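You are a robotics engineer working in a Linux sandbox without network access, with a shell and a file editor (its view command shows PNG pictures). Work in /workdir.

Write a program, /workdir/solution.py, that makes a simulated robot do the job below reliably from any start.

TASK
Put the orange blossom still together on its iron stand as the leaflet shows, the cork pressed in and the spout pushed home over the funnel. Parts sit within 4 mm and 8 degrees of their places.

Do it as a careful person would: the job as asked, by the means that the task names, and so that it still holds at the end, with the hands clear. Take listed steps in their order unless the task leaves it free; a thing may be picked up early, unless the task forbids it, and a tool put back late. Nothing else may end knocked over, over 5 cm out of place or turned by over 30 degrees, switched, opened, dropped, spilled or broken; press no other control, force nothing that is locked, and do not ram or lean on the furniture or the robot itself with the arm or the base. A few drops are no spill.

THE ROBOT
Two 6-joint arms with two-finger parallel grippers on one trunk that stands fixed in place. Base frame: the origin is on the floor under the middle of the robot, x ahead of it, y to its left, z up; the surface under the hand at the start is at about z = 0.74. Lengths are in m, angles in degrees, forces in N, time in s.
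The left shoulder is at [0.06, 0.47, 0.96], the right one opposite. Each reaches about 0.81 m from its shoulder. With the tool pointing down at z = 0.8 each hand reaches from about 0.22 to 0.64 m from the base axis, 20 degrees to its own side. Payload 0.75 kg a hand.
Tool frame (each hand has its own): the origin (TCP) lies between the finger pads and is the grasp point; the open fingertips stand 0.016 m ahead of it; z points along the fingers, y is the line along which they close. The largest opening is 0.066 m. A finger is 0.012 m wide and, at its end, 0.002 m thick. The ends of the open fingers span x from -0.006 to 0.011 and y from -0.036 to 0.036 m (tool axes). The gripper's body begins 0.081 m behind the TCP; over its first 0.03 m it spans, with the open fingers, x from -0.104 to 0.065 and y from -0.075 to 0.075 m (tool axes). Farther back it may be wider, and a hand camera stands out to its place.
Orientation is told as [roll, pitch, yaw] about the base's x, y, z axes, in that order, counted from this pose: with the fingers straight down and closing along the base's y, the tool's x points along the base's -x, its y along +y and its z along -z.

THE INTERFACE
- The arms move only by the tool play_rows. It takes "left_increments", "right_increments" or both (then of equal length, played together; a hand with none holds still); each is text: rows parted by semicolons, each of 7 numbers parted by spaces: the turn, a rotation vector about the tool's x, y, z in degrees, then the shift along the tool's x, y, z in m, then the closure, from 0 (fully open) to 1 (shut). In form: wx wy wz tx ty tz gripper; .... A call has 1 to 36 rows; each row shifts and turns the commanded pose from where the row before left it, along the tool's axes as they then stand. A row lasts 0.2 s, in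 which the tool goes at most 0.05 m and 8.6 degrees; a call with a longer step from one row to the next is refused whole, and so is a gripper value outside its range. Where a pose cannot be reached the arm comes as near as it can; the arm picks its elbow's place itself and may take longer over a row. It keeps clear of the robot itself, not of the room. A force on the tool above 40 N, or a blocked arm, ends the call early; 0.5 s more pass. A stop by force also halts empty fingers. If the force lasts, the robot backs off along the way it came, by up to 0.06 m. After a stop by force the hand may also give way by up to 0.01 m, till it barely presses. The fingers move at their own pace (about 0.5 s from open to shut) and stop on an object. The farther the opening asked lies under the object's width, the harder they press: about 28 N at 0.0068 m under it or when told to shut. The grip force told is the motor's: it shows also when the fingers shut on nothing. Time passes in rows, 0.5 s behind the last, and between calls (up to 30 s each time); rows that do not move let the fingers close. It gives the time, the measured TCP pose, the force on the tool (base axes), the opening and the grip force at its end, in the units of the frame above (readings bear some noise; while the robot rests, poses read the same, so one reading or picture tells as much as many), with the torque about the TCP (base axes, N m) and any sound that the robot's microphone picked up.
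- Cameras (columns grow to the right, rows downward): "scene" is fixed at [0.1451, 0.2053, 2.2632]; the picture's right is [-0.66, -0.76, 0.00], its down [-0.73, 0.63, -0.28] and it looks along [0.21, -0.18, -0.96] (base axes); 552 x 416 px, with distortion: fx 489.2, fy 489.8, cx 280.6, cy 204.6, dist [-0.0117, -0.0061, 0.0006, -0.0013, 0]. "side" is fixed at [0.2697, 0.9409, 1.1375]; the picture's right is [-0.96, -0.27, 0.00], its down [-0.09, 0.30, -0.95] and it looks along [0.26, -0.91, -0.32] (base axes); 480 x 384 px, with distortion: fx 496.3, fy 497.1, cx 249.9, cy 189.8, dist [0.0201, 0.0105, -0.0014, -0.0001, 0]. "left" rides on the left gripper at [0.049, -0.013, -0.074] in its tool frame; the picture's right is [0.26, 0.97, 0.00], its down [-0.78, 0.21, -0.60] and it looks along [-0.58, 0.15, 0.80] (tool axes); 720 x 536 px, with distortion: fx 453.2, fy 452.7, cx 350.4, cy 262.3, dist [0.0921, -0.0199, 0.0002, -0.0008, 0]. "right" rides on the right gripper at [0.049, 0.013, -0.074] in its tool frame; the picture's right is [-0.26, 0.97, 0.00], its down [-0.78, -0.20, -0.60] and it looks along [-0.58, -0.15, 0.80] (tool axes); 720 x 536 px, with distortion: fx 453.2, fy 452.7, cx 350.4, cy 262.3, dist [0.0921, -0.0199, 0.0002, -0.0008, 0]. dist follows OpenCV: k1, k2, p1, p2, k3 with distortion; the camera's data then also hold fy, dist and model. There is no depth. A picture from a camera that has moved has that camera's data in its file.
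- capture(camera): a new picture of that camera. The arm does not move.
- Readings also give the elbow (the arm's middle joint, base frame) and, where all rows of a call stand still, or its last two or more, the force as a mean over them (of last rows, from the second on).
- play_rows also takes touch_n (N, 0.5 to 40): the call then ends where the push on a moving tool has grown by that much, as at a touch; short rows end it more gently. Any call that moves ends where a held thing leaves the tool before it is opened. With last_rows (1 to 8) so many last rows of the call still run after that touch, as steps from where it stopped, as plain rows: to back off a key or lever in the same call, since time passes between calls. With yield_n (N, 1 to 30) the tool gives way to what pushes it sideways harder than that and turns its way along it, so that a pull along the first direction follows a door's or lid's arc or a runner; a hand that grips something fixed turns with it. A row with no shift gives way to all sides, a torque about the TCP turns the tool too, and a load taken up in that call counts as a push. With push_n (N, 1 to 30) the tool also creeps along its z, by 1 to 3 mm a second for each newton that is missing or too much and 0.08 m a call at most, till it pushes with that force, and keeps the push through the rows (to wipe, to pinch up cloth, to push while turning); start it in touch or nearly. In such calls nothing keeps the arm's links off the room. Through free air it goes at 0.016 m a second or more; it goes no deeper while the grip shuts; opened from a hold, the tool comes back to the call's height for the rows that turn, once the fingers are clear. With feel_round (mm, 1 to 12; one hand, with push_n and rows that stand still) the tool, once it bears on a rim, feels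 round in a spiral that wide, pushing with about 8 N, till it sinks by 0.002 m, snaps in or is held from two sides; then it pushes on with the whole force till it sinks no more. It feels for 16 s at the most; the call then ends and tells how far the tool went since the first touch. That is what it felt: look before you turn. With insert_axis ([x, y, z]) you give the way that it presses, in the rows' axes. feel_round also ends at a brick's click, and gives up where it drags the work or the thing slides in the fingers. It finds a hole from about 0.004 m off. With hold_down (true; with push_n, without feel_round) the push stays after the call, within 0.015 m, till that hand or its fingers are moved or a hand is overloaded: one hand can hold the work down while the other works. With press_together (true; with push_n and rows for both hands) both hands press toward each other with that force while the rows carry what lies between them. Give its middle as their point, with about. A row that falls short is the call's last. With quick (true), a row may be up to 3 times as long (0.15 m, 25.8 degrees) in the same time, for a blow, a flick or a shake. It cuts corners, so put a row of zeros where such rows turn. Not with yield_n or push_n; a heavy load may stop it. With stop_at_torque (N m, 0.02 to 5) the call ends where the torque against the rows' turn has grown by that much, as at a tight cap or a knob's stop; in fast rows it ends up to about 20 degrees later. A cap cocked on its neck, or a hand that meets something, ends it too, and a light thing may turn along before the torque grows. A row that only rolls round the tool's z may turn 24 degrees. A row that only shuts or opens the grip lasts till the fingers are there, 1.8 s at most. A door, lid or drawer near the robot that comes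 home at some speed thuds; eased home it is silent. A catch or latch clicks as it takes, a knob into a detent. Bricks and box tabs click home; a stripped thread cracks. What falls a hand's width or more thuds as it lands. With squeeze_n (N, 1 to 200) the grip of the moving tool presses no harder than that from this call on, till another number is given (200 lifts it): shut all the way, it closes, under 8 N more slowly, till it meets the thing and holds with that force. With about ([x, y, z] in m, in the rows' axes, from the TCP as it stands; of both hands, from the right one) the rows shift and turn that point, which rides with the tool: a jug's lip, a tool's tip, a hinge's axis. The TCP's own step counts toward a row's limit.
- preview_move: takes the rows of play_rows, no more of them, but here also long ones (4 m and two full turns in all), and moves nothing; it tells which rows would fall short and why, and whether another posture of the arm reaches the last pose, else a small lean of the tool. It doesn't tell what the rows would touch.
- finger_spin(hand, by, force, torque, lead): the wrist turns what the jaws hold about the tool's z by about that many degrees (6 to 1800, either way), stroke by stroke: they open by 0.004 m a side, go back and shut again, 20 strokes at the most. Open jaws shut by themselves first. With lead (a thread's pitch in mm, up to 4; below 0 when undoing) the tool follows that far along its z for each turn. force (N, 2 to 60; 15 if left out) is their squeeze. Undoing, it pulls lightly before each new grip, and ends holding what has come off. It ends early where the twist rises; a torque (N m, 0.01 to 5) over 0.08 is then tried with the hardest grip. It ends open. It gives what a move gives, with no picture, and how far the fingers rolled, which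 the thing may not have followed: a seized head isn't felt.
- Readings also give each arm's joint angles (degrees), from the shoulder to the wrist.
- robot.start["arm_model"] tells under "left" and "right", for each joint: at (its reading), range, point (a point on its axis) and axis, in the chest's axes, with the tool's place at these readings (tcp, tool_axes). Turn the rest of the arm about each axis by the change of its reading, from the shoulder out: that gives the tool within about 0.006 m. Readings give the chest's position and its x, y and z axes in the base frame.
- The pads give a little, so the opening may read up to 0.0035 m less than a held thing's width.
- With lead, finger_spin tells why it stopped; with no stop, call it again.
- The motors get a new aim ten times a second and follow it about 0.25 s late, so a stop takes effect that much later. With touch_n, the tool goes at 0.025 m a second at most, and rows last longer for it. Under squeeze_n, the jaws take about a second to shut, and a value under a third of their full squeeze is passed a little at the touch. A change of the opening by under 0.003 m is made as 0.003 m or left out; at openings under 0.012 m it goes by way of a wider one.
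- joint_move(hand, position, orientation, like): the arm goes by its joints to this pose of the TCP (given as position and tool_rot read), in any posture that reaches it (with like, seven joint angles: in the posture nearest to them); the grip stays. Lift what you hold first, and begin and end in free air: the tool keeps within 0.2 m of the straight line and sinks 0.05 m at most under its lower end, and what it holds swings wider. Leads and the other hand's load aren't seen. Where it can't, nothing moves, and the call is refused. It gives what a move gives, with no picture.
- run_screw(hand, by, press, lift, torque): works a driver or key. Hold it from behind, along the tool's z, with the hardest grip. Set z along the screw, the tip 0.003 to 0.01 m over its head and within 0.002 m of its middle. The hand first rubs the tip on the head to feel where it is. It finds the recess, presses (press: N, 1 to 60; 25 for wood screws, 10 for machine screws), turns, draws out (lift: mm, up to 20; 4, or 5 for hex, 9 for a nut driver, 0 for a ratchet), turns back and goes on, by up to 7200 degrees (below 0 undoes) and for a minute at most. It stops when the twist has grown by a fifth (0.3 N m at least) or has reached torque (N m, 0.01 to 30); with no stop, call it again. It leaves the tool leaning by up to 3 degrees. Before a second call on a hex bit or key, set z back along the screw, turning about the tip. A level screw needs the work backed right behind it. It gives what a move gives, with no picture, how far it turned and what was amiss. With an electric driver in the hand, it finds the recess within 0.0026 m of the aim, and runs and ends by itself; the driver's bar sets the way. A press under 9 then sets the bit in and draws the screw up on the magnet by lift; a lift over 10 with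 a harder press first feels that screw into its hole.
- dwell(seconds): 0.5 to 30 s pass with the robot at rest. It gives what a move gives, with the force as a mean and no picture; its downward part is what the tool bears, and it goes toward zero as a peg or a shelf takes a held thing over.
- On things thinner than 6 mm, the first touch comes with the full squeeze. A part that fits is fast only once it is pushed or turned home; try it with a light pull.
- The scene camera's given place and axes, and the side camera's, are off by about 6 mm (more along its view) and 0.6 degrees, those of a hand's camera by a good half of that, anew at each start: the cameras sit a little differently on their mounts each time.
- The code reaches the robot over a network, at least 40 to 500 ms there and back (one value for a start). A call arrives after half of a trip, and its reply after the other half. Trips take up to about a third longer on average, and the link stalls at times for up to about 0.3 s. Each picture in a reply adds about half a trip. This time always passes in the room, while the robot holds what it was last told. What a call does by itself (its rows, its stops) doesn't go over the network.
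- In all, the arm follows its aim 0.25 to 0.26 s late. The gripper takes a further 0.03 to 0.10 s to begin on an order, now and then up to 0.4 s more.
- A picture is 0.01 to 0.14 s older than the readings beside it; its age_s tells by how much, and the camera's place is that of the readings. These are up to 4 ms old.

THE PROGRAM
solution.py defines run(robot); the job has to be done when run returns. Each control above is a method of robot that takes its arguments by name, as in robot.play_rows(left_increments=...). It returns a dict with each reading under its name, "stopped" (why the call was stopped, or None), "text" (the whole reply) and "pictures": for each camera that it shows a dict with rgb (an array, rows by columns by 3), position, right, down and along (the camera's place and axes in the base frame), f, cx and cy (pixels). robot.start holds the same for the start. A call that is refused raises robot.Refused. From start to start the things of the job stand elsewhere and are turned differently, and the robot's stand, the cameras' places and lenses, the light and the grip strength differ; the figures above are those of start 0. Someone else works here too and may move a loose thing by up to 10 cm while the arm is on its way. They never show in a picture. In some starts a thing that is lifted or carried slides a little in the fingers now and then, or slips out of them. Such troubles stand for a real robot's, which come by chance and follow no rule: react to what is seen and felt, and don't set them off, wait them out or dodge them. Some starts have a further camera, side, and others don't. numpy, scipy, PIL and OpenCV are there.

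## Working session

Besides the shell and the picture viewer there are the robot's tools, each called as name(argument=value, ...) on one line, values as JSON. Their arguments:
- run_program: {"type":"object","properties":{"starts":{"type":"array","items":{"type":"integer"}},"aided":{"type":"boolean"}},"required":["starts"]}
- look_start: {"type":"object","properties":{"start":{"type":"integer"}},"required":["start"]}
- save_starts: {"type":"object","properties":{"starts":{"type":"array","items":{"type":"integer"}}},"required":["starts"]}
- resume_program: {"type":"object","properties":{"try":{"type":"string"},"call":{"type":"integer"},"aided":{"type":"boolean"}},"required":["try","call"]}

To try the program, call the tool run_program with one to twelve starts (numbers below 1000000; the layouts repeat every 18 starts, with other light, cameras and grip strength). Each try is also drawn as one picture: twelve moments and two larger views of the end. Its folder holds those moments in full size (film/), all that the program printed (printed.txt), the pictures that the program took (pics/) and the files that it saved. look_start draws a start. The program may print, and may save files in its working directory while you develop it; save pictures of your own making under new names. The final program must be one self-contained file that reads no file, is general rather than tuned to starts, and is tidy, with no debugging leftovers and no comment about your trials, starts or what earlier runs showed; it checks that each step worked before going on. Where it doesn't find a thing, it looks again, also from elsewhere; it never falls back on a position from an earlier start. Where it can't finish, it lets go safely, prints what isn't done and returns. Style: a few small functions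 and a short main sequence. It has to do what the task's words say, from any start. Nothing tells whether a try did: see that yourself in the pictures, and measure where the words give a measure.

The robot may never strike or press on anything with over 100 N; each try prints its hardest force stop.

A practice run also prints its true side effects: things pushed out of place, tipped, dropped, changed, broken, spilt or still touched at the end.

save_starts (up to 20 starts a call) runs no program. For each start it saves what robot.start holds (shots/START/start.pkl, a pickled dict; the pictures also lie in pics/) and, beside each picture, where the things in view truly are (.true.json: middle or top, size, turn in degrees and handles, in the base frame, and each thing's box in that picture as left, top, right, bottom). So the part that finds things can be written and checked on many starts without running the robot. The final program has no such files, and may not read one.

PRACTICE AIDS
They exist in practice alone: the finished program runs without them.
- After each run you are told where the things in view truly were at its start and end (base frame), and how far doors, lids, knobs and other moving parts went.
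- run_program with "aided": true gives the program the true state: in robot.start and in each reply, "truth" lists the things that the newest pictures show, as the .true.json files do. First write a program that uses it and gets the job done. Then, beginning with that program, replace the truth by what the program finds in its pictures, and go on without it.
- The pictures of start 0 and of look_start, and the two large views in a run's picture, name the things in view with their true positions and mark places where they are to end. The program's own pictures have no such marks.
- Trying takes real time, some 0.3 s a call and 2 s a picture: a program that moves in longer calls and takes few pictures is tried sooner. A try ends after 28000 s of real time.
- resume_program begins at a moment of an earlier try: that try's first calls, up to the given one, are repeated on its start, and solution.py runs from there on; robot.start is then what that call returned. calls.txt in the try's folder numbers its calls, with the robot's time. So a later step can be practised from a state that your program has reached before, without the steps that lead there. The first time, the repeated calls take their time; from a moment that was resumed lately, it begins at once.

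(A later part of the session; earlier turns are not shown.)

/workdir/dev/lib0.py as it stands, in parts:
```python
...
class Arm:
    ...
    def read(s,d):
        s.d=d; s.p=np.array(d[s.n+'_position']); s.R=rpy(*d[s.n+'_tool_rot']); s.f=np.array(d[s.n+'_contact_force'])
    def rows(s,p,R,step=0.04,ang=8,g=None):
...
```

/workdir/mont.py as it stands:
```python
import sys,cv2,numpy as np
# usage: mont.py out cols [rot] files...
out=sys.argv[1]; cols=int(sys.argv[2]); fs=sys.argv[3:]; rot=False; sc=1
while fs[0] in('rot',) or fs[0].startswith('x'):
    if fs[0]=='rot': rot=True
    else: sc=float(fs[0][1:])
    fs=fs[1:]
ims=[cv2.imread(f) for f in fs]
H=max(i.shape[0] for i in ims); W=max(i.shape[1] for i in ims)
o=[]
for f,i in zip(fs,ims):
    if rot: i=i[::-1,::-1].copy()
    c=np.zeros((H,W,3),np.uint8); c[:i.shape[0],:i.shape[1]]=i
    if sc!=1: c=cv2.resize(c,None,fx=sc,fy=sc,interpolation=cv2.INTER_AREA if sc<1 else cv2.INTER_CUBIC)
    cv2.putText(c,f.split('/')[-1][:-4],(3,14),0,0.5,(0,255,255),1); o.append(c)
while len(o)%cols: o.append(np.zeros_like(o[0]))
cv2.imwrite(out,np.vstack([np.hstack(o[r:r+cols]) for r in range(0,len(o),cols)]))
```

View /workdir/v/a.png

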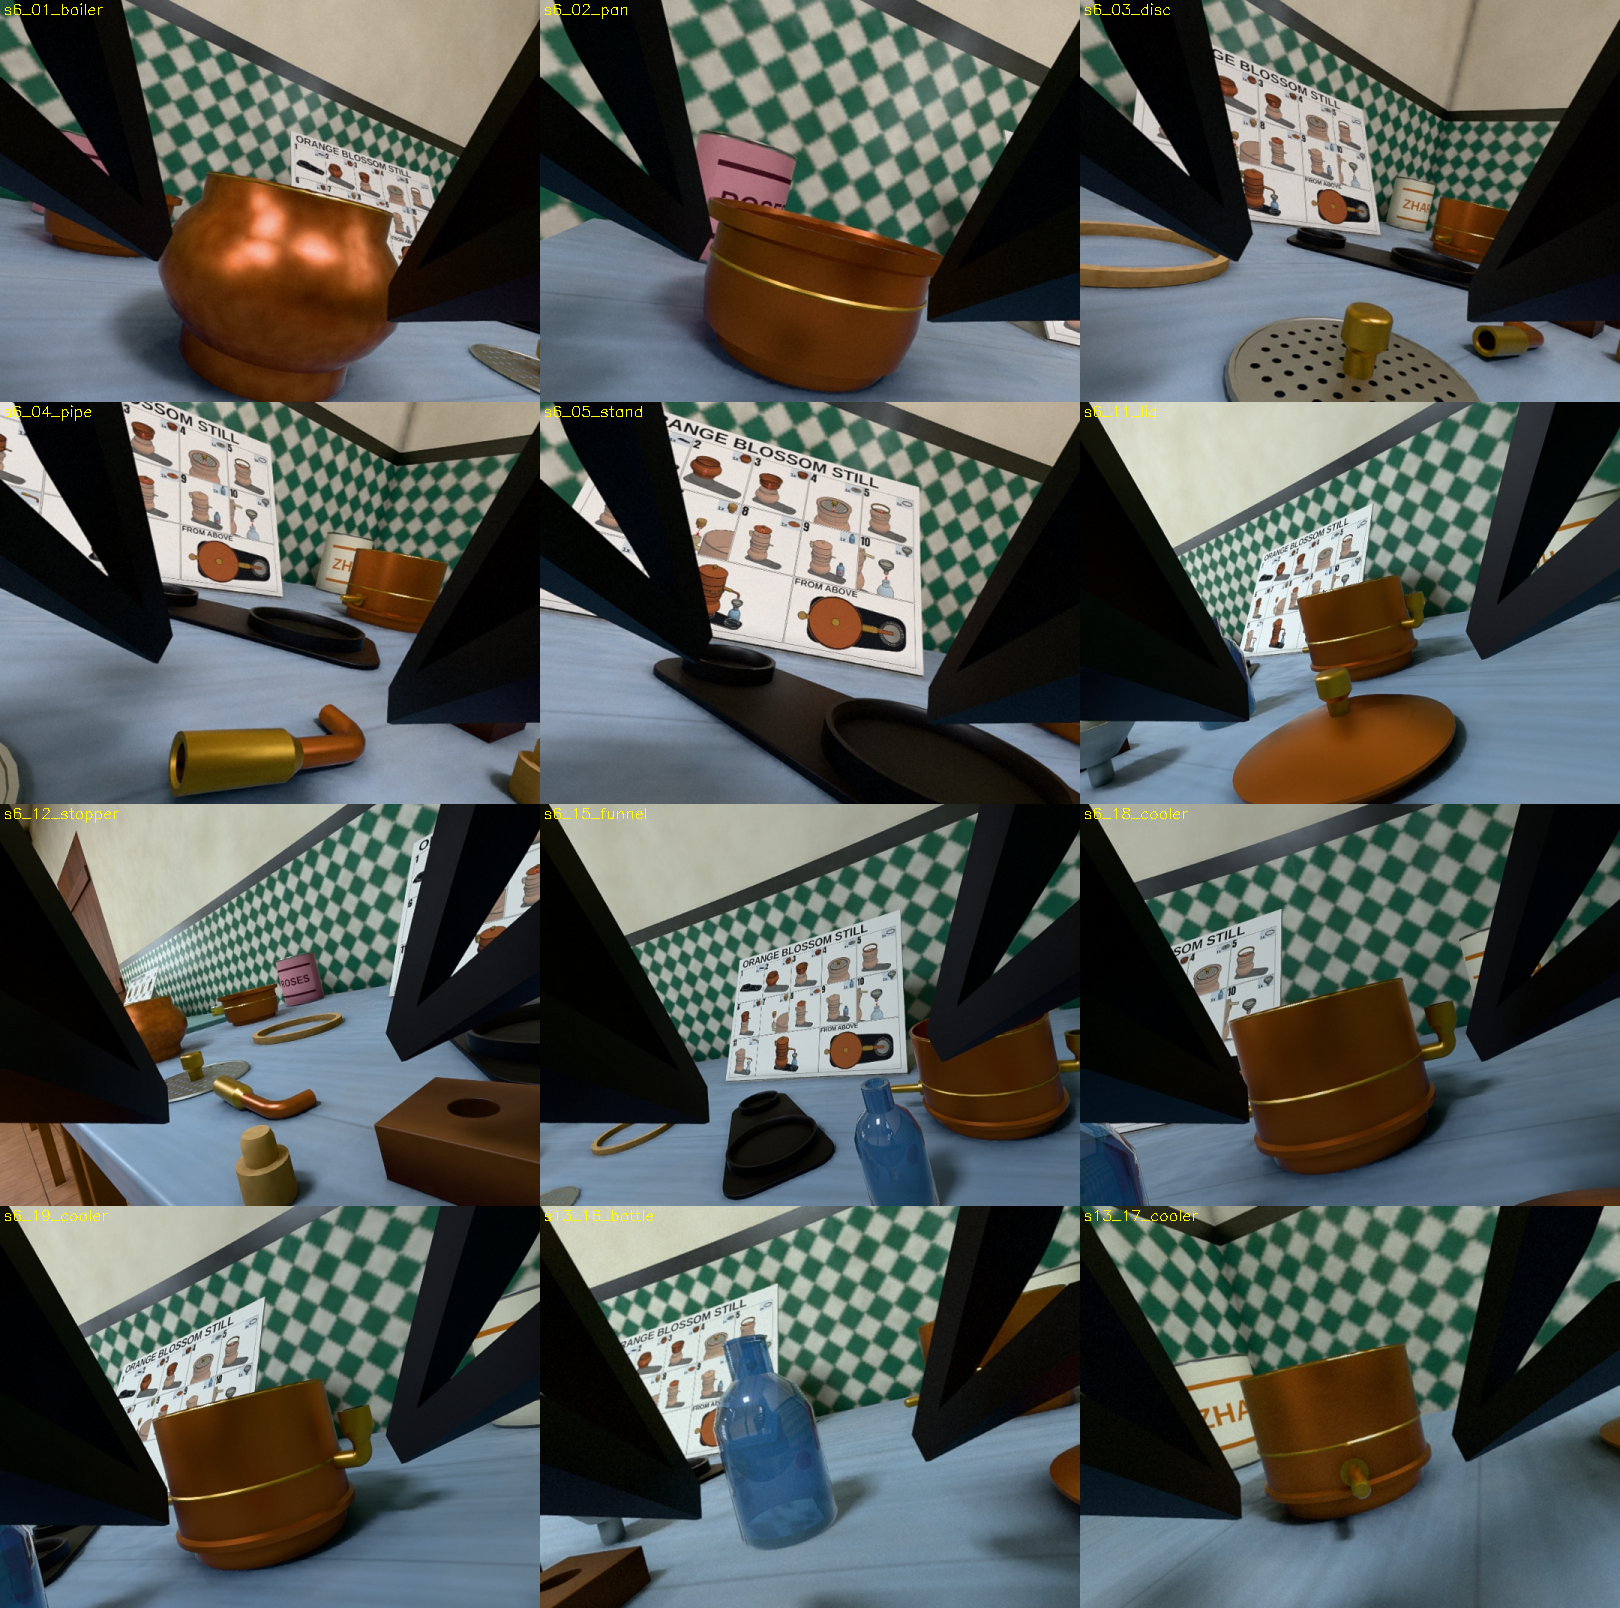

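```bash
mkdir -p /workdir/src; cd /workdir; cat > src/a_head.py <<'E'
"""Puts the orange blossom still together on its iron stand, in the leaflet's order."""
import itertools
from collections import namedtuple

import cv2
import numpy as np
from scipy.spatial.transform import Rotation

TABLE = 0.74
UP = np.array([0.0, 0.0, 1.0])


# ---------------------------------------------------------------- poses (4 x 4 matrices; m, degrees)

def unit(v):
    v = np.asarray(v, float)
    return v / (np.linalg.norm(v, axis=-1, keepdims=True) + 1e-12)


def norm(v):
    return float(np.linalg.norm(v))


def wrap(degrees):
    return (degrees + 180) % 360 - 180


def pose(p=(0, 0, 0), R=None):
    T = np.eye(4)
    T[:3, 3] = p
    if R is not None:
        T[:3, :3] = R
    return T


def turn(axis, degrees):
    """The pose that turns about the x, y or z axis (0, 1, 2)."""
    c, s = np.cos(np.radians(degrees)), np.sin(np.radians(degrees))
    i, j = (axis + 1) % 3, (axis + 2) % 3
    T = np.eye(4)
    T[i, i], T[i, j], T[j, i], T[j, j] = c, -s, s, c
    return T


def inv(T):
    return pose(-T[:3, :3].T @ T[:3, 3], T[:3, :3].T)


def apply(T, points):
    return np.asarray(points, float) @ T[:3, :3].T + T[:3, 3]


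def shifted(T, by):
    return pose(T[:3, 3] + by, T[:3, :3])


def nudged(T, step):
    """T shifted by step[:3] and turned about its own origin by the rotation vector step[3:]."""
    return pose(T[:3, 3] + step[:3], cv2.Rodrigues(np.asarray(step[3:], float))[0] @ T[:3, :3])


def change(A, B):
    """The step that nudges pose A into pose B."""
    return np.r_[B[:3, 3] - A[:3, 3], Rotation.from_matrix(B[:3, :3] @ A[:3, :3].T).as_rotvec()]


def heading(v):
    return float(np.degrees(np.arctan2(v[1], v[0])))


def level(degrees):
    return turn(2, degrees)[:3, 0]


def angle(a, b):
    return float(np.degrees(np.arccos(np.clip(unit(a) @ unit(b), -1, 1))))


def frame(z, x=(1, 0, 0), p=(0, 0, 0)):
    """A pose with the given z axis, its x axis as near to x as can be."""
    z = unit(z)
    y = np.cross(z, x)
    y = unit(y if norm(y) > 1e-6 else np.cross(z, (0, 1, 0)))
    return pose(p, np.c_[np.cross(y, z), y, z])

E
cat > src/b_shape.py <<'E'

# ---------------------------------------------------------------- shapes

BACKGROUND, COPPER, BRASS, CORK, WOOD, IRON, TIN, GLASS, HAND = range(9)
# How each material looks: redness, warmth, darkness.
LOOKS = np.array([[-.05, -.05, 0], [.40, .70, 0], [.13, .75, 0], [.14, .45, 0], [.33, .45, 0],
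                  [.02, .05, .8], [0, .03, 0], [-.1, -.12, 0], [0, 0, .8]])
Lathe = namedtuple("Lathe", "profile stuff at")
Prism = namedtuple("Prism", "bottom top stuff")


def lathe(profile, stuff, at=(0, 0, 0), axis=(0, 0, 1)):
    """A turned piece; its profile (radius, height in mm) runs outward, up and back in."""
    return Lathe(np.array(profile, float) / 1000, stuff, frame(axis, p=np.array(at) / 1000))


def band(radius, height, thick):
    ring = [(radius - 1, height - thick / 2), (radius + .3, height - thick / 2), (radius + .3, height + thick / 2),
            (radius - 1, height + thick / 2)]
    return lathe(ring, BRASS)


def pipe(points, radius, stuff):
    """A bent tube through the points (mm)."""
    points = np.array(points, float)
    return [lathe([(radius, -.3), (radius, norm(b - a) + .3)], stuff, a, b - a) for a, b in zip(points, points[1:])]


def prism(outline, low, high, stuff):
    """A convex slab over an anticlockwise outline (mm)."""
    bottom, top = (np.c_[outline, np.full(len(outline), z)] / 1000 for z in (low, high))
    return Prism(bottom, top, stuff)


class Shape:
    """Turned pieces and convex slabs, which can be hit by rays and tell where their edges show."""

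    def __init__(self, *pieces):
        self.lathes = [p for p in pieces if isinstance(p, Lathe)]
        self.prisms = [p for p in pieces if isinstance(p, Prism)]
        self.planes = []
        seams = [s for p in self.lathes for s in self._circles(p)] + [s for p in self.prisms for s in self._ridges(p)]
        self.seams = np.vstack(seams)
        self.middle = (self.seams[:, :3].min(0) + self.seams[:, :3].max(0)) / 2
        self.radius = np.linalg.norm(self.seams[:, :3] - self.middle, axis=1).max() + 0.001

    @staticmethod
    def _seam(points, tangents, before, after, convex):
        """Rows of: point, tangent, the normals on both sides, convex or not, number along the seam."""
        n = len(points)
        return np.c_[points, *(np.broadcast_to(v, (n, 3)) for v in (tangents, before, after)),
                     np.full(n, convex), np.arange(n)]

    def _circles(self, piece):
        steps = unit(np.diff(piece.profile, axis=0))
        for i, (r, z) in enumerate(piece.profile):
            a, b = steps[max(i - 1, 0)], steps[min(i, len(steps) - 1)]
            if r > 1e-4:
                phi = np.linspace(0, 2 * np.pi, int(2000 * np.pi * r), endpoint=False)
                out = np.c_[np.cos(phi), np.sin(phi), 0 * phi] @ piece.at[:3, :3].T
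                axis = piece.at[:3, 2]
                yield self._seam(piece.at[:3, 3] + r * out + z * axis, np.cross(axis, out), a[1] * out - a[0] * axis,
                                 b[1] * out - b[0] * axis, a[0] * b[1] >= a[1] * b[0])

    def _ridges(self, piece):
        bottom, top = piece.bottom, piece.top
        following = np.roll(np.arange(len(top)), -1)
        sides = unit(np.cross(bottom[following] - bottom, top - bottom))
        up = unit(np.cross(top[1] - top[0], top[2] - top[1]))
        normals = np.vstack([sides, up, -up])
        self.planes.append((normals, (normals * np.vstack([bottom, top[0], bottom[0]])).sum(1)))
        for i, j in enumerate(following):
            for a, b, m, n in ((bottom[i], bottom[j], sides[i], -up), (top[i], top[j], sides[i], up),
                               (bottom[j], top[j], sides[i], sides[j])):
                count = max(1, int(1000 * norm(b - a)))
                yield self._seam(a + np.outer((np.arange(count) + .5) / count, b - a), unit(b - a), m, n, True)

    def edges(self, eye, stride):
        """Outlines and creases as seen from eye, stride mm apart: points, tangents and outward directions."""
        s = self.seams[(self.seams[:, 13] + stride // 2) % stride == 0]
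        front = [((eye - s[:, :3]) * s[:, k:k + 3]).sum(1) > 0 for k in (6, 9)]
        crease = (s[:, 6:9] * s[:, 9:12]).sum(1) < 0.6
        s = s[(front[0] != front[1]) & (s[:, 12] > 0) | front[0] & front[1] & crease]
        found = [np.c_[s[:, :6], unit(s[:, 6:9] + s[:, 9:12])]]
        for piece in self.lathes:
            x, y, z = apply(inv(piece.at), eye)
            for a, b in zip(piece.profile, piece.profile[1:]):
                dr, dz = unit(b - a)
                cosine = (dz * a[0] + dr * (z - a[1])) / (dz * np.hypot(x, y) + 1e-12)
                count = round(1000 * norm(b - a) / stride)
                if dz > 0.02 and abs(cosine) < 1 and count:
                    line = a + np.outer((np.arange(count) + .5) / count, b - a)
                    for phi in np.arctan2(y, x) + np.arccos(cosine) * np.array([1, -1]):
                        plane = np.array([piece.at[:3, :2] @ [np.cos(phi), np.sin(phi)], piece.at[:3, 2]])
                        ways = np.r_[[dr, dz] @ plane, [dz, -dr] @ plane]
                        found.append(np.c_[piece.at[:3, 3] + line @ plane, np.tile(ways, (count, 1))])
        return np.vstack(found)

    def cast(self, eye, rays):
        """How far each unit ray from eye runs till it hits, and the material there."""
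        far, stuff = np.full(len(rays), np.inf), np.zeros(len(rays), int)
        offset = self.middle - eye
        near = np.flatnonzero(offset @ offset - np.maximum(rays @ offset, 0) ** 2 < self.radius ** 2)
        if len(near):
            hits = [(self._hit_lathe(p, eye, rays[near]), p.stuff) for p in self.lathes]
            hits += [(self._hit_prism(*planes, eye, rays[near]), p.stuff) for p, planes in zip(self.prisms, self.planes)]
            depths = np.array([h[0] for h in hits])
            far[near] = depths.min(0)
            stuff[near] = np.array([h[1] for h in hits])[depths.argmin(0)]
        return far, stuff

    @staticmethod
    def _hit_lathe(piece, eye, rays):
        o, d = apply(inv(piece.at), eye), (rays @ piece.at[:3, :3]).T[:, :, None]
        (r0, z0), (r1, z1) = piece.profile[:-1].T, piece.profile[1:].T
        z1 = np.where(abs(z1 - z0) < 1e-6, z0 + 1e-6, z1)
        slope = (r1 - r0) / (z1 - z0)
        r, dr = r0 + slope * (o[2] - z0), slope * d[2]
        a, b, c = d[0] ** 2 + d[1] ** 2 - dr ** 2, o[0] * d[0] + o[1] * d[1] - r * dr, o[0] ** 2 + o[1] ** 2 - r ** 2
        with np.errstate(all="ignore"):
            t = (-b + np.sqrt(b * b - a * c) * np.array([-1, 1])[:, None, None]) / a
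            share = (o[2] + t * d[2] - z0) / (z1 - z0)
            return np.where((t > 0.005) & (share >= 0) & (share <= 1), t, np.inf).min((0, 2))

    @staticmethod
    def _hit_prism(normals, offsets, eye, rays):
        rate = rays @ normals.T + 1e-12
        t = (offsets - normals @ eye) / rate
        enter, leave = np.where(rate < 0, t, 0).max(1), np.where(rate > 0, t, np.inf).min(1)
        return np.where(enter < leave, enter, np.inf)

E
cat > src/d_view.py <<'E'

# ---------------------------------------------------------------- fitting shapes to pictures

class Body:
    """A shape at a pose."""

    def __init__(self, shape, at):
        self.shape, self.at = shape, at

    def cast(self, eye, rays):
        return self.shape.cast(apply(inv(self.at), eye), rays @ self.at[:3, :3])


def tones(rgb):
    """Redness, warmth and darkness of colours."""
    r, g, b = np.moveaxis(rgb, -1, 0)
    y = (r + g) / 2
    return np.stack([(r - g) / (r + g + 20), (y - b) / (y + b + 20), -np.log((r + g + b) / 3 + 12) / 2], -1)


class View:
    """A picture without distortion and the pose of the camera that took it."""

    def __init__(self, picture):
        self.K = np.array([[picture["f"], 0, picture["cx"]], [0, picture.get("fy", picture["f"]), picture["cy"]], [0, 0, 1]])
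        self.size = np.array(picture["rgb"].shape[1::-1])
        maps = cv2.initUndistortRectifyMap(self.K, np.array(picture.get("dist", np.zeros(5)), float), None, self.K,
                                           tuple(self.size), cv2.CV_32FC1)
        rgb = cv2.remap(np.float32(picture["rgb"]), *maps, cv2.INTER_CUBIC, borderMode=cv2.BORDER_REPLICATE)
        self.rgb = np.maximum(cv2.GaussianBlur(rgb, (0, 0), 0.6), 0)
        self.at = frame(picture["along"], picture["right"], picture["position"])

    def project(self, points):
        p = apply(inv(self.at), points) @ self.K.T
        return p[..., :2] / np.maximum(p[..., 2:], 1e-3)

    def rays(self, pixels):
        return unit(np.c_[pixels, np.ones(len(pixels))] @ np.linalg.inv(self.K).T) @ self.at[:3, :3].T

    def inside(self, pixels, margin=8):
        return ((pixels > margin) & (pixels < self.size - 1 - margin)).all(-1)

    def colours(self, pixels):
        pixels = np.float32(pixels)
        return cv2.remap(self.rgb, pixels[..., 0], pixels[..., 1], cv2.INTER_LINEAR, borderMode=cv2.BORDER_REPLICATE)

    def cast(self, bodies, pixels):
        """Distance and material of the nearest of the bodies at each pixel."""
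        hits = [b.cast(self.at[:3, 3], self.rays(pixels)) for b in bodies]
        far = np.array([h[0] for h in hits])
        stuff = np.array([h[1] for h in hits])[far.argmin(0), np.arange(len(pixels))]
        return far.min(0), np.where(np.isfinite(far.min(0)), stuff, BACKGROUND)


class Edges:
    """Points on the edges of some bodies that a view should show, with the step of tones due at each."""

    def __init__(self, view, bodies, others=(), apart=4):
        self.view, self.bodies = view, bodies
        eye = view.at[:3, 3]
        found = [b.shape.edges(apply(inv(b.at), eye), max(1, round(1000 * apart * norm(apply(b.at, b.shape.middle) - eye)
                                                                   / view.K[0, 0]))) for b in bodies]
        self.owner = np.repeat(np.arange(len(bodies)), [len(f) for f in found])
        self.local = np.vstack(found)
        self.keep(view.inside(view.project(self.points())))
        proud = self.points() + 0.0003 * self.turned(6)
        everything = [*bodies, *others]
        self.keep(view.cast(everything, view.project(proud))[0] > np.linalg.norm(proud - eye, axis=1) - 0.0005)
        pixels, normals = self.pixels()
        before, after = (view.cast(everything, pixels + d * normals)[1] for d in (-1.0, 1.0))
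        self.due = LOOKS[after] - LOOKS[before]
        self.keep((before != BACKGROUND) | (after != BACKGROUND))

    def keep(self, chosen):
        for name in ("owner", "local", "due"):
            if hasattr(self, name):
                setattr(self, name, getattr(self, name)[chosen])

    def turned(self, column):
        axes = np.array([b.at[:3, :3] for b in self.bodies])[self.owner]
        return np.einsum("nij,nj->ni", axes, self.local[:, column:column + 3])

    def points(self):
        return self.turned(0) + np.array([b.at[:3, 3] for b in self.bodies])[self.owner]

    def pixels(self):
        """Where the points fall in the picture, and the edges' normals there."""
        points = self.points()
        pixels = self.view.project(points)
        along = unit(self.view.project(points + 1e-4 * self.turned(3)) - pixels)
        return pixels, np.c_[along[:, 1], -along[:, 0]]

    def search(self, reach):
        """For each point, the steps of colour within reach pixels across its edge: where, and how fitting."""
        pixels, normals = self.pixels()
        steps = np.arange(-reach - 2, reach + 3)
        lines = pixels[:, None] + steps[:, None] * normals[:, None]
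        along = np.c_[-normals[:, 1], normals[:, 0]][:, None]
        rgb = sum(self.view.colours(lines + d * along) for d in (-1.5, 0, 1.5)) / 3
        slope = np.linalg.norm(rgb[:, 2:] - rgb[:, :-2], axis=2)
        a, b, c = slope[:, :-2], slope[:, 1:-1], slope[:, 2:]
        offset = steps[2:-2] + np.clip((a - c) / (2 * (a - 2 * b + c) - 1e-6), -.5, .5)
        tone = tones(rgb)
        merit = self.merit(tone[:, 4:] - tone[:, :-4]) * (b >= a) * (b > c) * b / (b + 3)
        return pixels[:, None] + offset[..., None] * normals[:, None], merit

    def merit(self, step):
        """How well steps of tones (points x trials x 3) match those that are due, from 0 to 1."""
        size = np.linalg.norm(self.due, axis=1)[:, None]
        matched = np.einsum("nkc,nc->nk", step, unit(self.due)) / (0.45 * size + 1e-6)
        contrast = np.linalg.norm(step, axis=2)
        return np.where(size > 0.2, np.clip(matched, 0, 1), 0.8 * contrast ** 2 / (contrast ** 2 + 0.05 ** 2))

    def slopes(self):
        """How each point moves across its edge (pixels) as the camera, then each body, is nudged."""
        view, points = self.view, self.points()
        normals = self.pixels()[1]
        x, y, z = apply(inv(view.at), points).T
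        n = normals * np.diag(view.K)[:2]
        push = (np.c_[n, -(n[:, 0] * x + n[:, 1] * y) / z] / z[:, None]) @ view.at[:3, :3].T
        J = np.zeros((len(points), 1 + len(self.bodies), 6))
        J[:, 0] = -np.c_[push, np.cross(points - view.at[:3, 3], push)]
        J[np.arange(len(points)), 1 + self.owner] = np.c_[push, np.cross(self.turned(0), push)]
        return J.reshape(len(points), -1)

    def pulls(self, places, merit, width):
        """Each point's distance (pixels) to the steps found near it, and the trust in that."""
        pixels, normals = self.pixels()
        gaps = np.einsum("nkc,nc->nk", places - pixels[:, None], normals)
        weights = merit ** 2 * np.exp(-0.5 * (gaps / width) ** 2)
        total = weights.sum(1)
        return (weights * gaps).sum(1) / (total + 1e-9), total / (total + 0.1)

E
cat > dev/models0.py <<'E'
def rounded(corners, radius, n=4):
    pts=[]; c=np.array(corners,float)
    for i in range(len(c)):
        a=heading(c[i]-c[i-1])-90; b=heading(c[(i+1)%len(c)]-c[i])-90; b=a+(b-a)%360
        pts+=[c[i]+radius*level(t)[:2] for t in np.linspace(a,b,n+1)]
    return np.array(pts)
PAR=dict(
 stand=dict(xb=-60,xs=90,Rb=52,rb=47.5,Rs=33,rs=28.5,h=5,H=17,x0=-130,x1=130,w0=43,w1=22,cr=20),
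 boiler=dict(rf=46,zf=15,r1=58,z1=26,r2=67,z2=40,r3=70.5,z3=54,r4=67.5,z4=68,r5=60,z5=82,rn=56.5,zn=91,ri=53,H=100,zb=98.5),
 pan=dict(r0=47,r1=51,z1=5,z2=12,r3=63,z3=20,z4=58,R=73,z5=64,H=73,rl=70,zl=69,ri=59.5,zi=20,rh=44,zb=47),
 sieve=dict(R=55.5,h=3,rs=5.5,zs=17,rk=10,H=31),
 ring=dict(R=68,r=59.5,H=10),
 cooler=dict(r0=54,r1=58,z1=5,z2=12,R=69,z3=17,z4=21,rw=66.5,ri=63,H=105,zb=45,zt=103.5,sz=28,sr=5,sl=106,cx=85,cz=52,cH=85,cR=11,cr=7.5,cl=70,pr=5,br=10,bl=72),
 lid=dict(r0=61,z1=6,R=68,z2=9,r3=45,z3=19,r4=20,z4=25,rs=5.5,z5=27,zs=37,rk=10,H=50),
 bottle=dict(R=27,z1=66,r2=22,z2=78,rn=11.5,z3=87,H=104,ri=8),
 funnel=dict(r0=5,r1=6.5,z1=5,z2=17,R=25.5,z3=38,H=46,ri=24),
 cork=dict(r0=5.5,r1=7,z1=5,z2=12,R=11,H=27),
 spout=dict(R=8.5,ri=5.5,L=38,L2=43,r=5,xe=81,br=10,ze=-28),
 sblock=dict(w=22,H=18,r=7.5), fblock=dict(w=25,H=22,r=7.5))
def build(name,p):
    g=type('P',(),p)
    if name=='stand':
        seat=lambda R,r,x: lathe([(R,g.h),(R,g.H),(r,g.H),(r,g.h)],IRON,(x,0,0))
        return Shape(prism(rounded([(g.x0+g.cr,-g.w0),(g.x1-g.cr,-g.w1),(g.x1-g.cr,g.w1),(g.x0+g.cr,g.w0)],g.cr),0,g.h,IRON),seat(g.Rb,g.rb,g.xb),seat(g.Rs,g.rs,g.xs))
    if name=='boiler': return Shape(lathe([(0,0),(g.rf,0),(g.rf,g.zf),(g.r1,g.z1),(g.r2,g.z2),(g.r3,g.z3),(g.r4,g.z4),(g.r5,g.z5),(g.rn,g.zn),(g.rn,g.H),(g.ri,g.H),(g.ri,g.zn)],COPPER),band(g.rn,g.zb,1.5))
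    if name=='pan': return Shape(lathe([(g.rh,0),(g.r0,0),(g.r1,g.z1),(g.r1,g.z2),(g.r3,g.z3),(g.r3,g.z4),(g.R,g.z5),(g.R,g.H),(g.rl,g.H),(g.rl,g.zl),(g.ri,g.zl),(g.ri,g.zi),(g.rh,g.zi-4),(g.rh,0)],COPPER),band(g.r3,g.zb,2.5))
    knob=lambda z0: lathe([(g.rs,z0),(g.rs,g.zs),(g.rk,g.zs),(g.rk,g.H-1.5),(g.rk-1.5,g.H),(0,g.H)],BRASS)
    if name=='sieve': return Shape(lathe([(0,0),(g.R,0),(g.R,g.h),(0,g.h)],TIN),knob(g.h))
    if name=='ring': return Shape(lathe([(g.r,0),(g.R,0),(g.R,g.H),(g.r,g.H),(g.r,0),(g.r+1,0)],CORK))
    if name=='cooler': return Shape(lathe([(0,0),(g.r0,0),(g.r1,g.z1),(g.r1,g.z2),(g.R,g.z2),(g.R,g.z3),(g.rw,g.z4),(g.rw,g.H),(g.ri,g.H),(g.ri,30),(0,30)],COPPER),band(g.rw,g.zb,2),band(g.rw,g.zt,1.5),
        lathe([(g.br,64),(g.br,g.bl),(g.sr,g.bl),(g.sr,g.sl-2),(g.sr-1,g.sl),(0,g.sl)],BRASS,(0,0,g.sz),(1,0,0)),
        *pipe([(-65,0,g.cz),(-g.cx+6,0,g.cz),(-g.cx+1.8,0,g.cz+1.8),(-g.cx,0,g.cz+6),(-g.cx,0,g.cl-4)],g.pr,BRASS),
        lathe([(g.pr,g.cl-5),(g.cR,g.cl),(g.cR,g.cH),(g.cr,g.cH),(g.cr,g.cl),(0,g.cl)],BRASS,(-g.cx,0,0)))
    if name=='lid': return Shape(lathe([(0,0),(g.r0,0),(g.r0,g.z1),(g.R,g.z1),(g.R,g.z2),(g.r3,g.z3),(g.r4,g.z4),(0,g.z5)],COPPER),knob(g.z5-1))
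    if name=='bottle': return Shape(lathe([(0,0),(g.R,0),(g.R,g.z1),(g.r2,g.z2),(g.rn,g.z3),(g.rn,g.H),(g.ri,g.H),(g.ri,g.z3)],GLASS))
    if name=='funnel': return Shape(lathe([(0,0),(g.r0,0),(g.r1,g.z1),(g.r1,g.z2),(g.R,g.z3),(g.R,g.H),(g.ri,g.H),(g.ri,g.z3),(4,g.z2),(0,g.z2)],TIN))
    if name=='cork': return Shape(lathe([(0,0),(g.r0,0),(g.r1,g.z1),(g.r1,g.z2),(g.R,g.z2),(g.R,g.H),(0,g.H)],CORK))
    if name=='spout':
        arc=[(g.xe-g.br+g.br*np.sin(t),0,-g.br+g.br*np.cos(t)) for t in np.linspace(0,np.pi/2,5)]
        return Shape(lathe([(0,30),(g.ri,30),(g.ri,0),(g.R,0),(g.R,g.L),(g.r,g.L2)],BRASS,axis=(1,0,0)),*pipe([(g.L2,0,0),*arc],g.r,COPPER),
            lathe([(g.r,g.br),(g.r,-g.ze),(0,-g.ze)],COPPER,(g.xe,0,0),(0,0,-1)))
    if 'block' in name: return Shape(prism([(-g.w,-g.w),(g.w,-g.w),(g.w,g.w),(-g.w,g.w)],0,g.H,WOOD),lathe([(g.r+.1,g.H),(g.r+.1,g.H+.1),(g.r,g.H+.1),(g.r,g.H)],WOOD))
NAMES={'iron stand':'stand','copper boiler':'boiler','blossom pan':'pan','sieve disc':'sieve','cork ring':'ring','copper cooler':'cooler','copper lid':'lid','blossom water bottle':'bottle','tin funnel':'funnel','spout pipe':'spout','cork stopper':'cork','stopper block':'sblock','funnel block':'fblock'}
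def true_pose(name,t):
    c=np.array(t['centre']); Y=turn(2,t['yaw'])
    if name=='spout': return pose(c)@Y@turn(0,90)@pose((-0.043,0,0.010))
    if name=='cork': return pose((c[0],c[1],0.767))@turn(0,180)
    if name=='funnel' and t['tilt']>30: return None
    return pose((c[0],c[1],t['foot_top_z'][0]))@Y@pose((-0.005 if name=='cooler' else 0,0,0))
E
cat > dev/vis.py <<'E'
import pickle,json,glob,time
for f in ('src/a_head.py','src/b_shape.py','src/d_view.py','dev/models0.py'): exec(open('/workdir/'+f).read())
def draw(view,edges=None,trust=None,scale=1,rot=True,base=None):
    im=np.clip(255*(view.rgb/255)**0.7,0,255).astype(np.uint8)[:,:,::-1].copy()
    if scale!=1: im=cv2.resize(im,None,fx=scale,fy=scale,interpolation=cv2.INTER_CUBIC)
    if edges is not None:
        px=edges.pixels()[0]
        for i,p in enumerate(px):
            c=(0,255,0) if trust is None or trust[i]>0.4 else (255,0,255)
            cv2.circle(im,tuple(np.round(((p+.5)*scale-.5)*16).astype(int)),10,c,-1,cv2.LINE_AA,4)
    return im[::-1,::-1].copy() if rot else im
def sheet(fn,ims,cols):
    H=max(i.shape[0] for i in ims); W=max(i.shape[1] for i in ims)
    ims=[cv2.copyMakeBorder(i,0,H-i.shape[0],0,W-i.shape[1],0) for i in ims]
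    while len(ims)%cols: ims.append(np.zeros_like(ims[0]))
    cv2.imwrite(fn,np.vstack([np.hstack(ims[r:r+cols]) for r in range(0,len(ims),cols)]))
E
python3 mont.py v/a.png 3 x0.75 d/s6_0[689]_grip.png d/s6_10_grip.png d/s13_10_grip.png d/s6_25_grip.png; python3 - <<'E'
import pickle
DB=pickle.load(open('/workdir/d/db.pkl','rb'))
for k,v in DB.items():
    if 'grip' in k: print(k,v['read'][v['cam']+'_finger_gap'],end='; ')
E
```

```text
s6_06_grip 0.066; s6_07_grip 0.046; s6_08_grip 0.026; s6_09_grip 0.01; s6_10_grip 0.0; s6_21_grip 0.066; s6_22_grip 0.046; s6_23_grip 0.026; s6_24_grip 0.01; s6_25_grip 0.0; s13_06_grip 0.066; s13_07_grip 0.046; s13_08_grip 0.026; s13_09_grip 0.0099; s13_10_grip 0.0; s13_20_grip 0.066; s13_21_grip 0.046; s13_22_grip 0.026; s13_23_grip 0.0099; s13_24_grip 0.0; 
```

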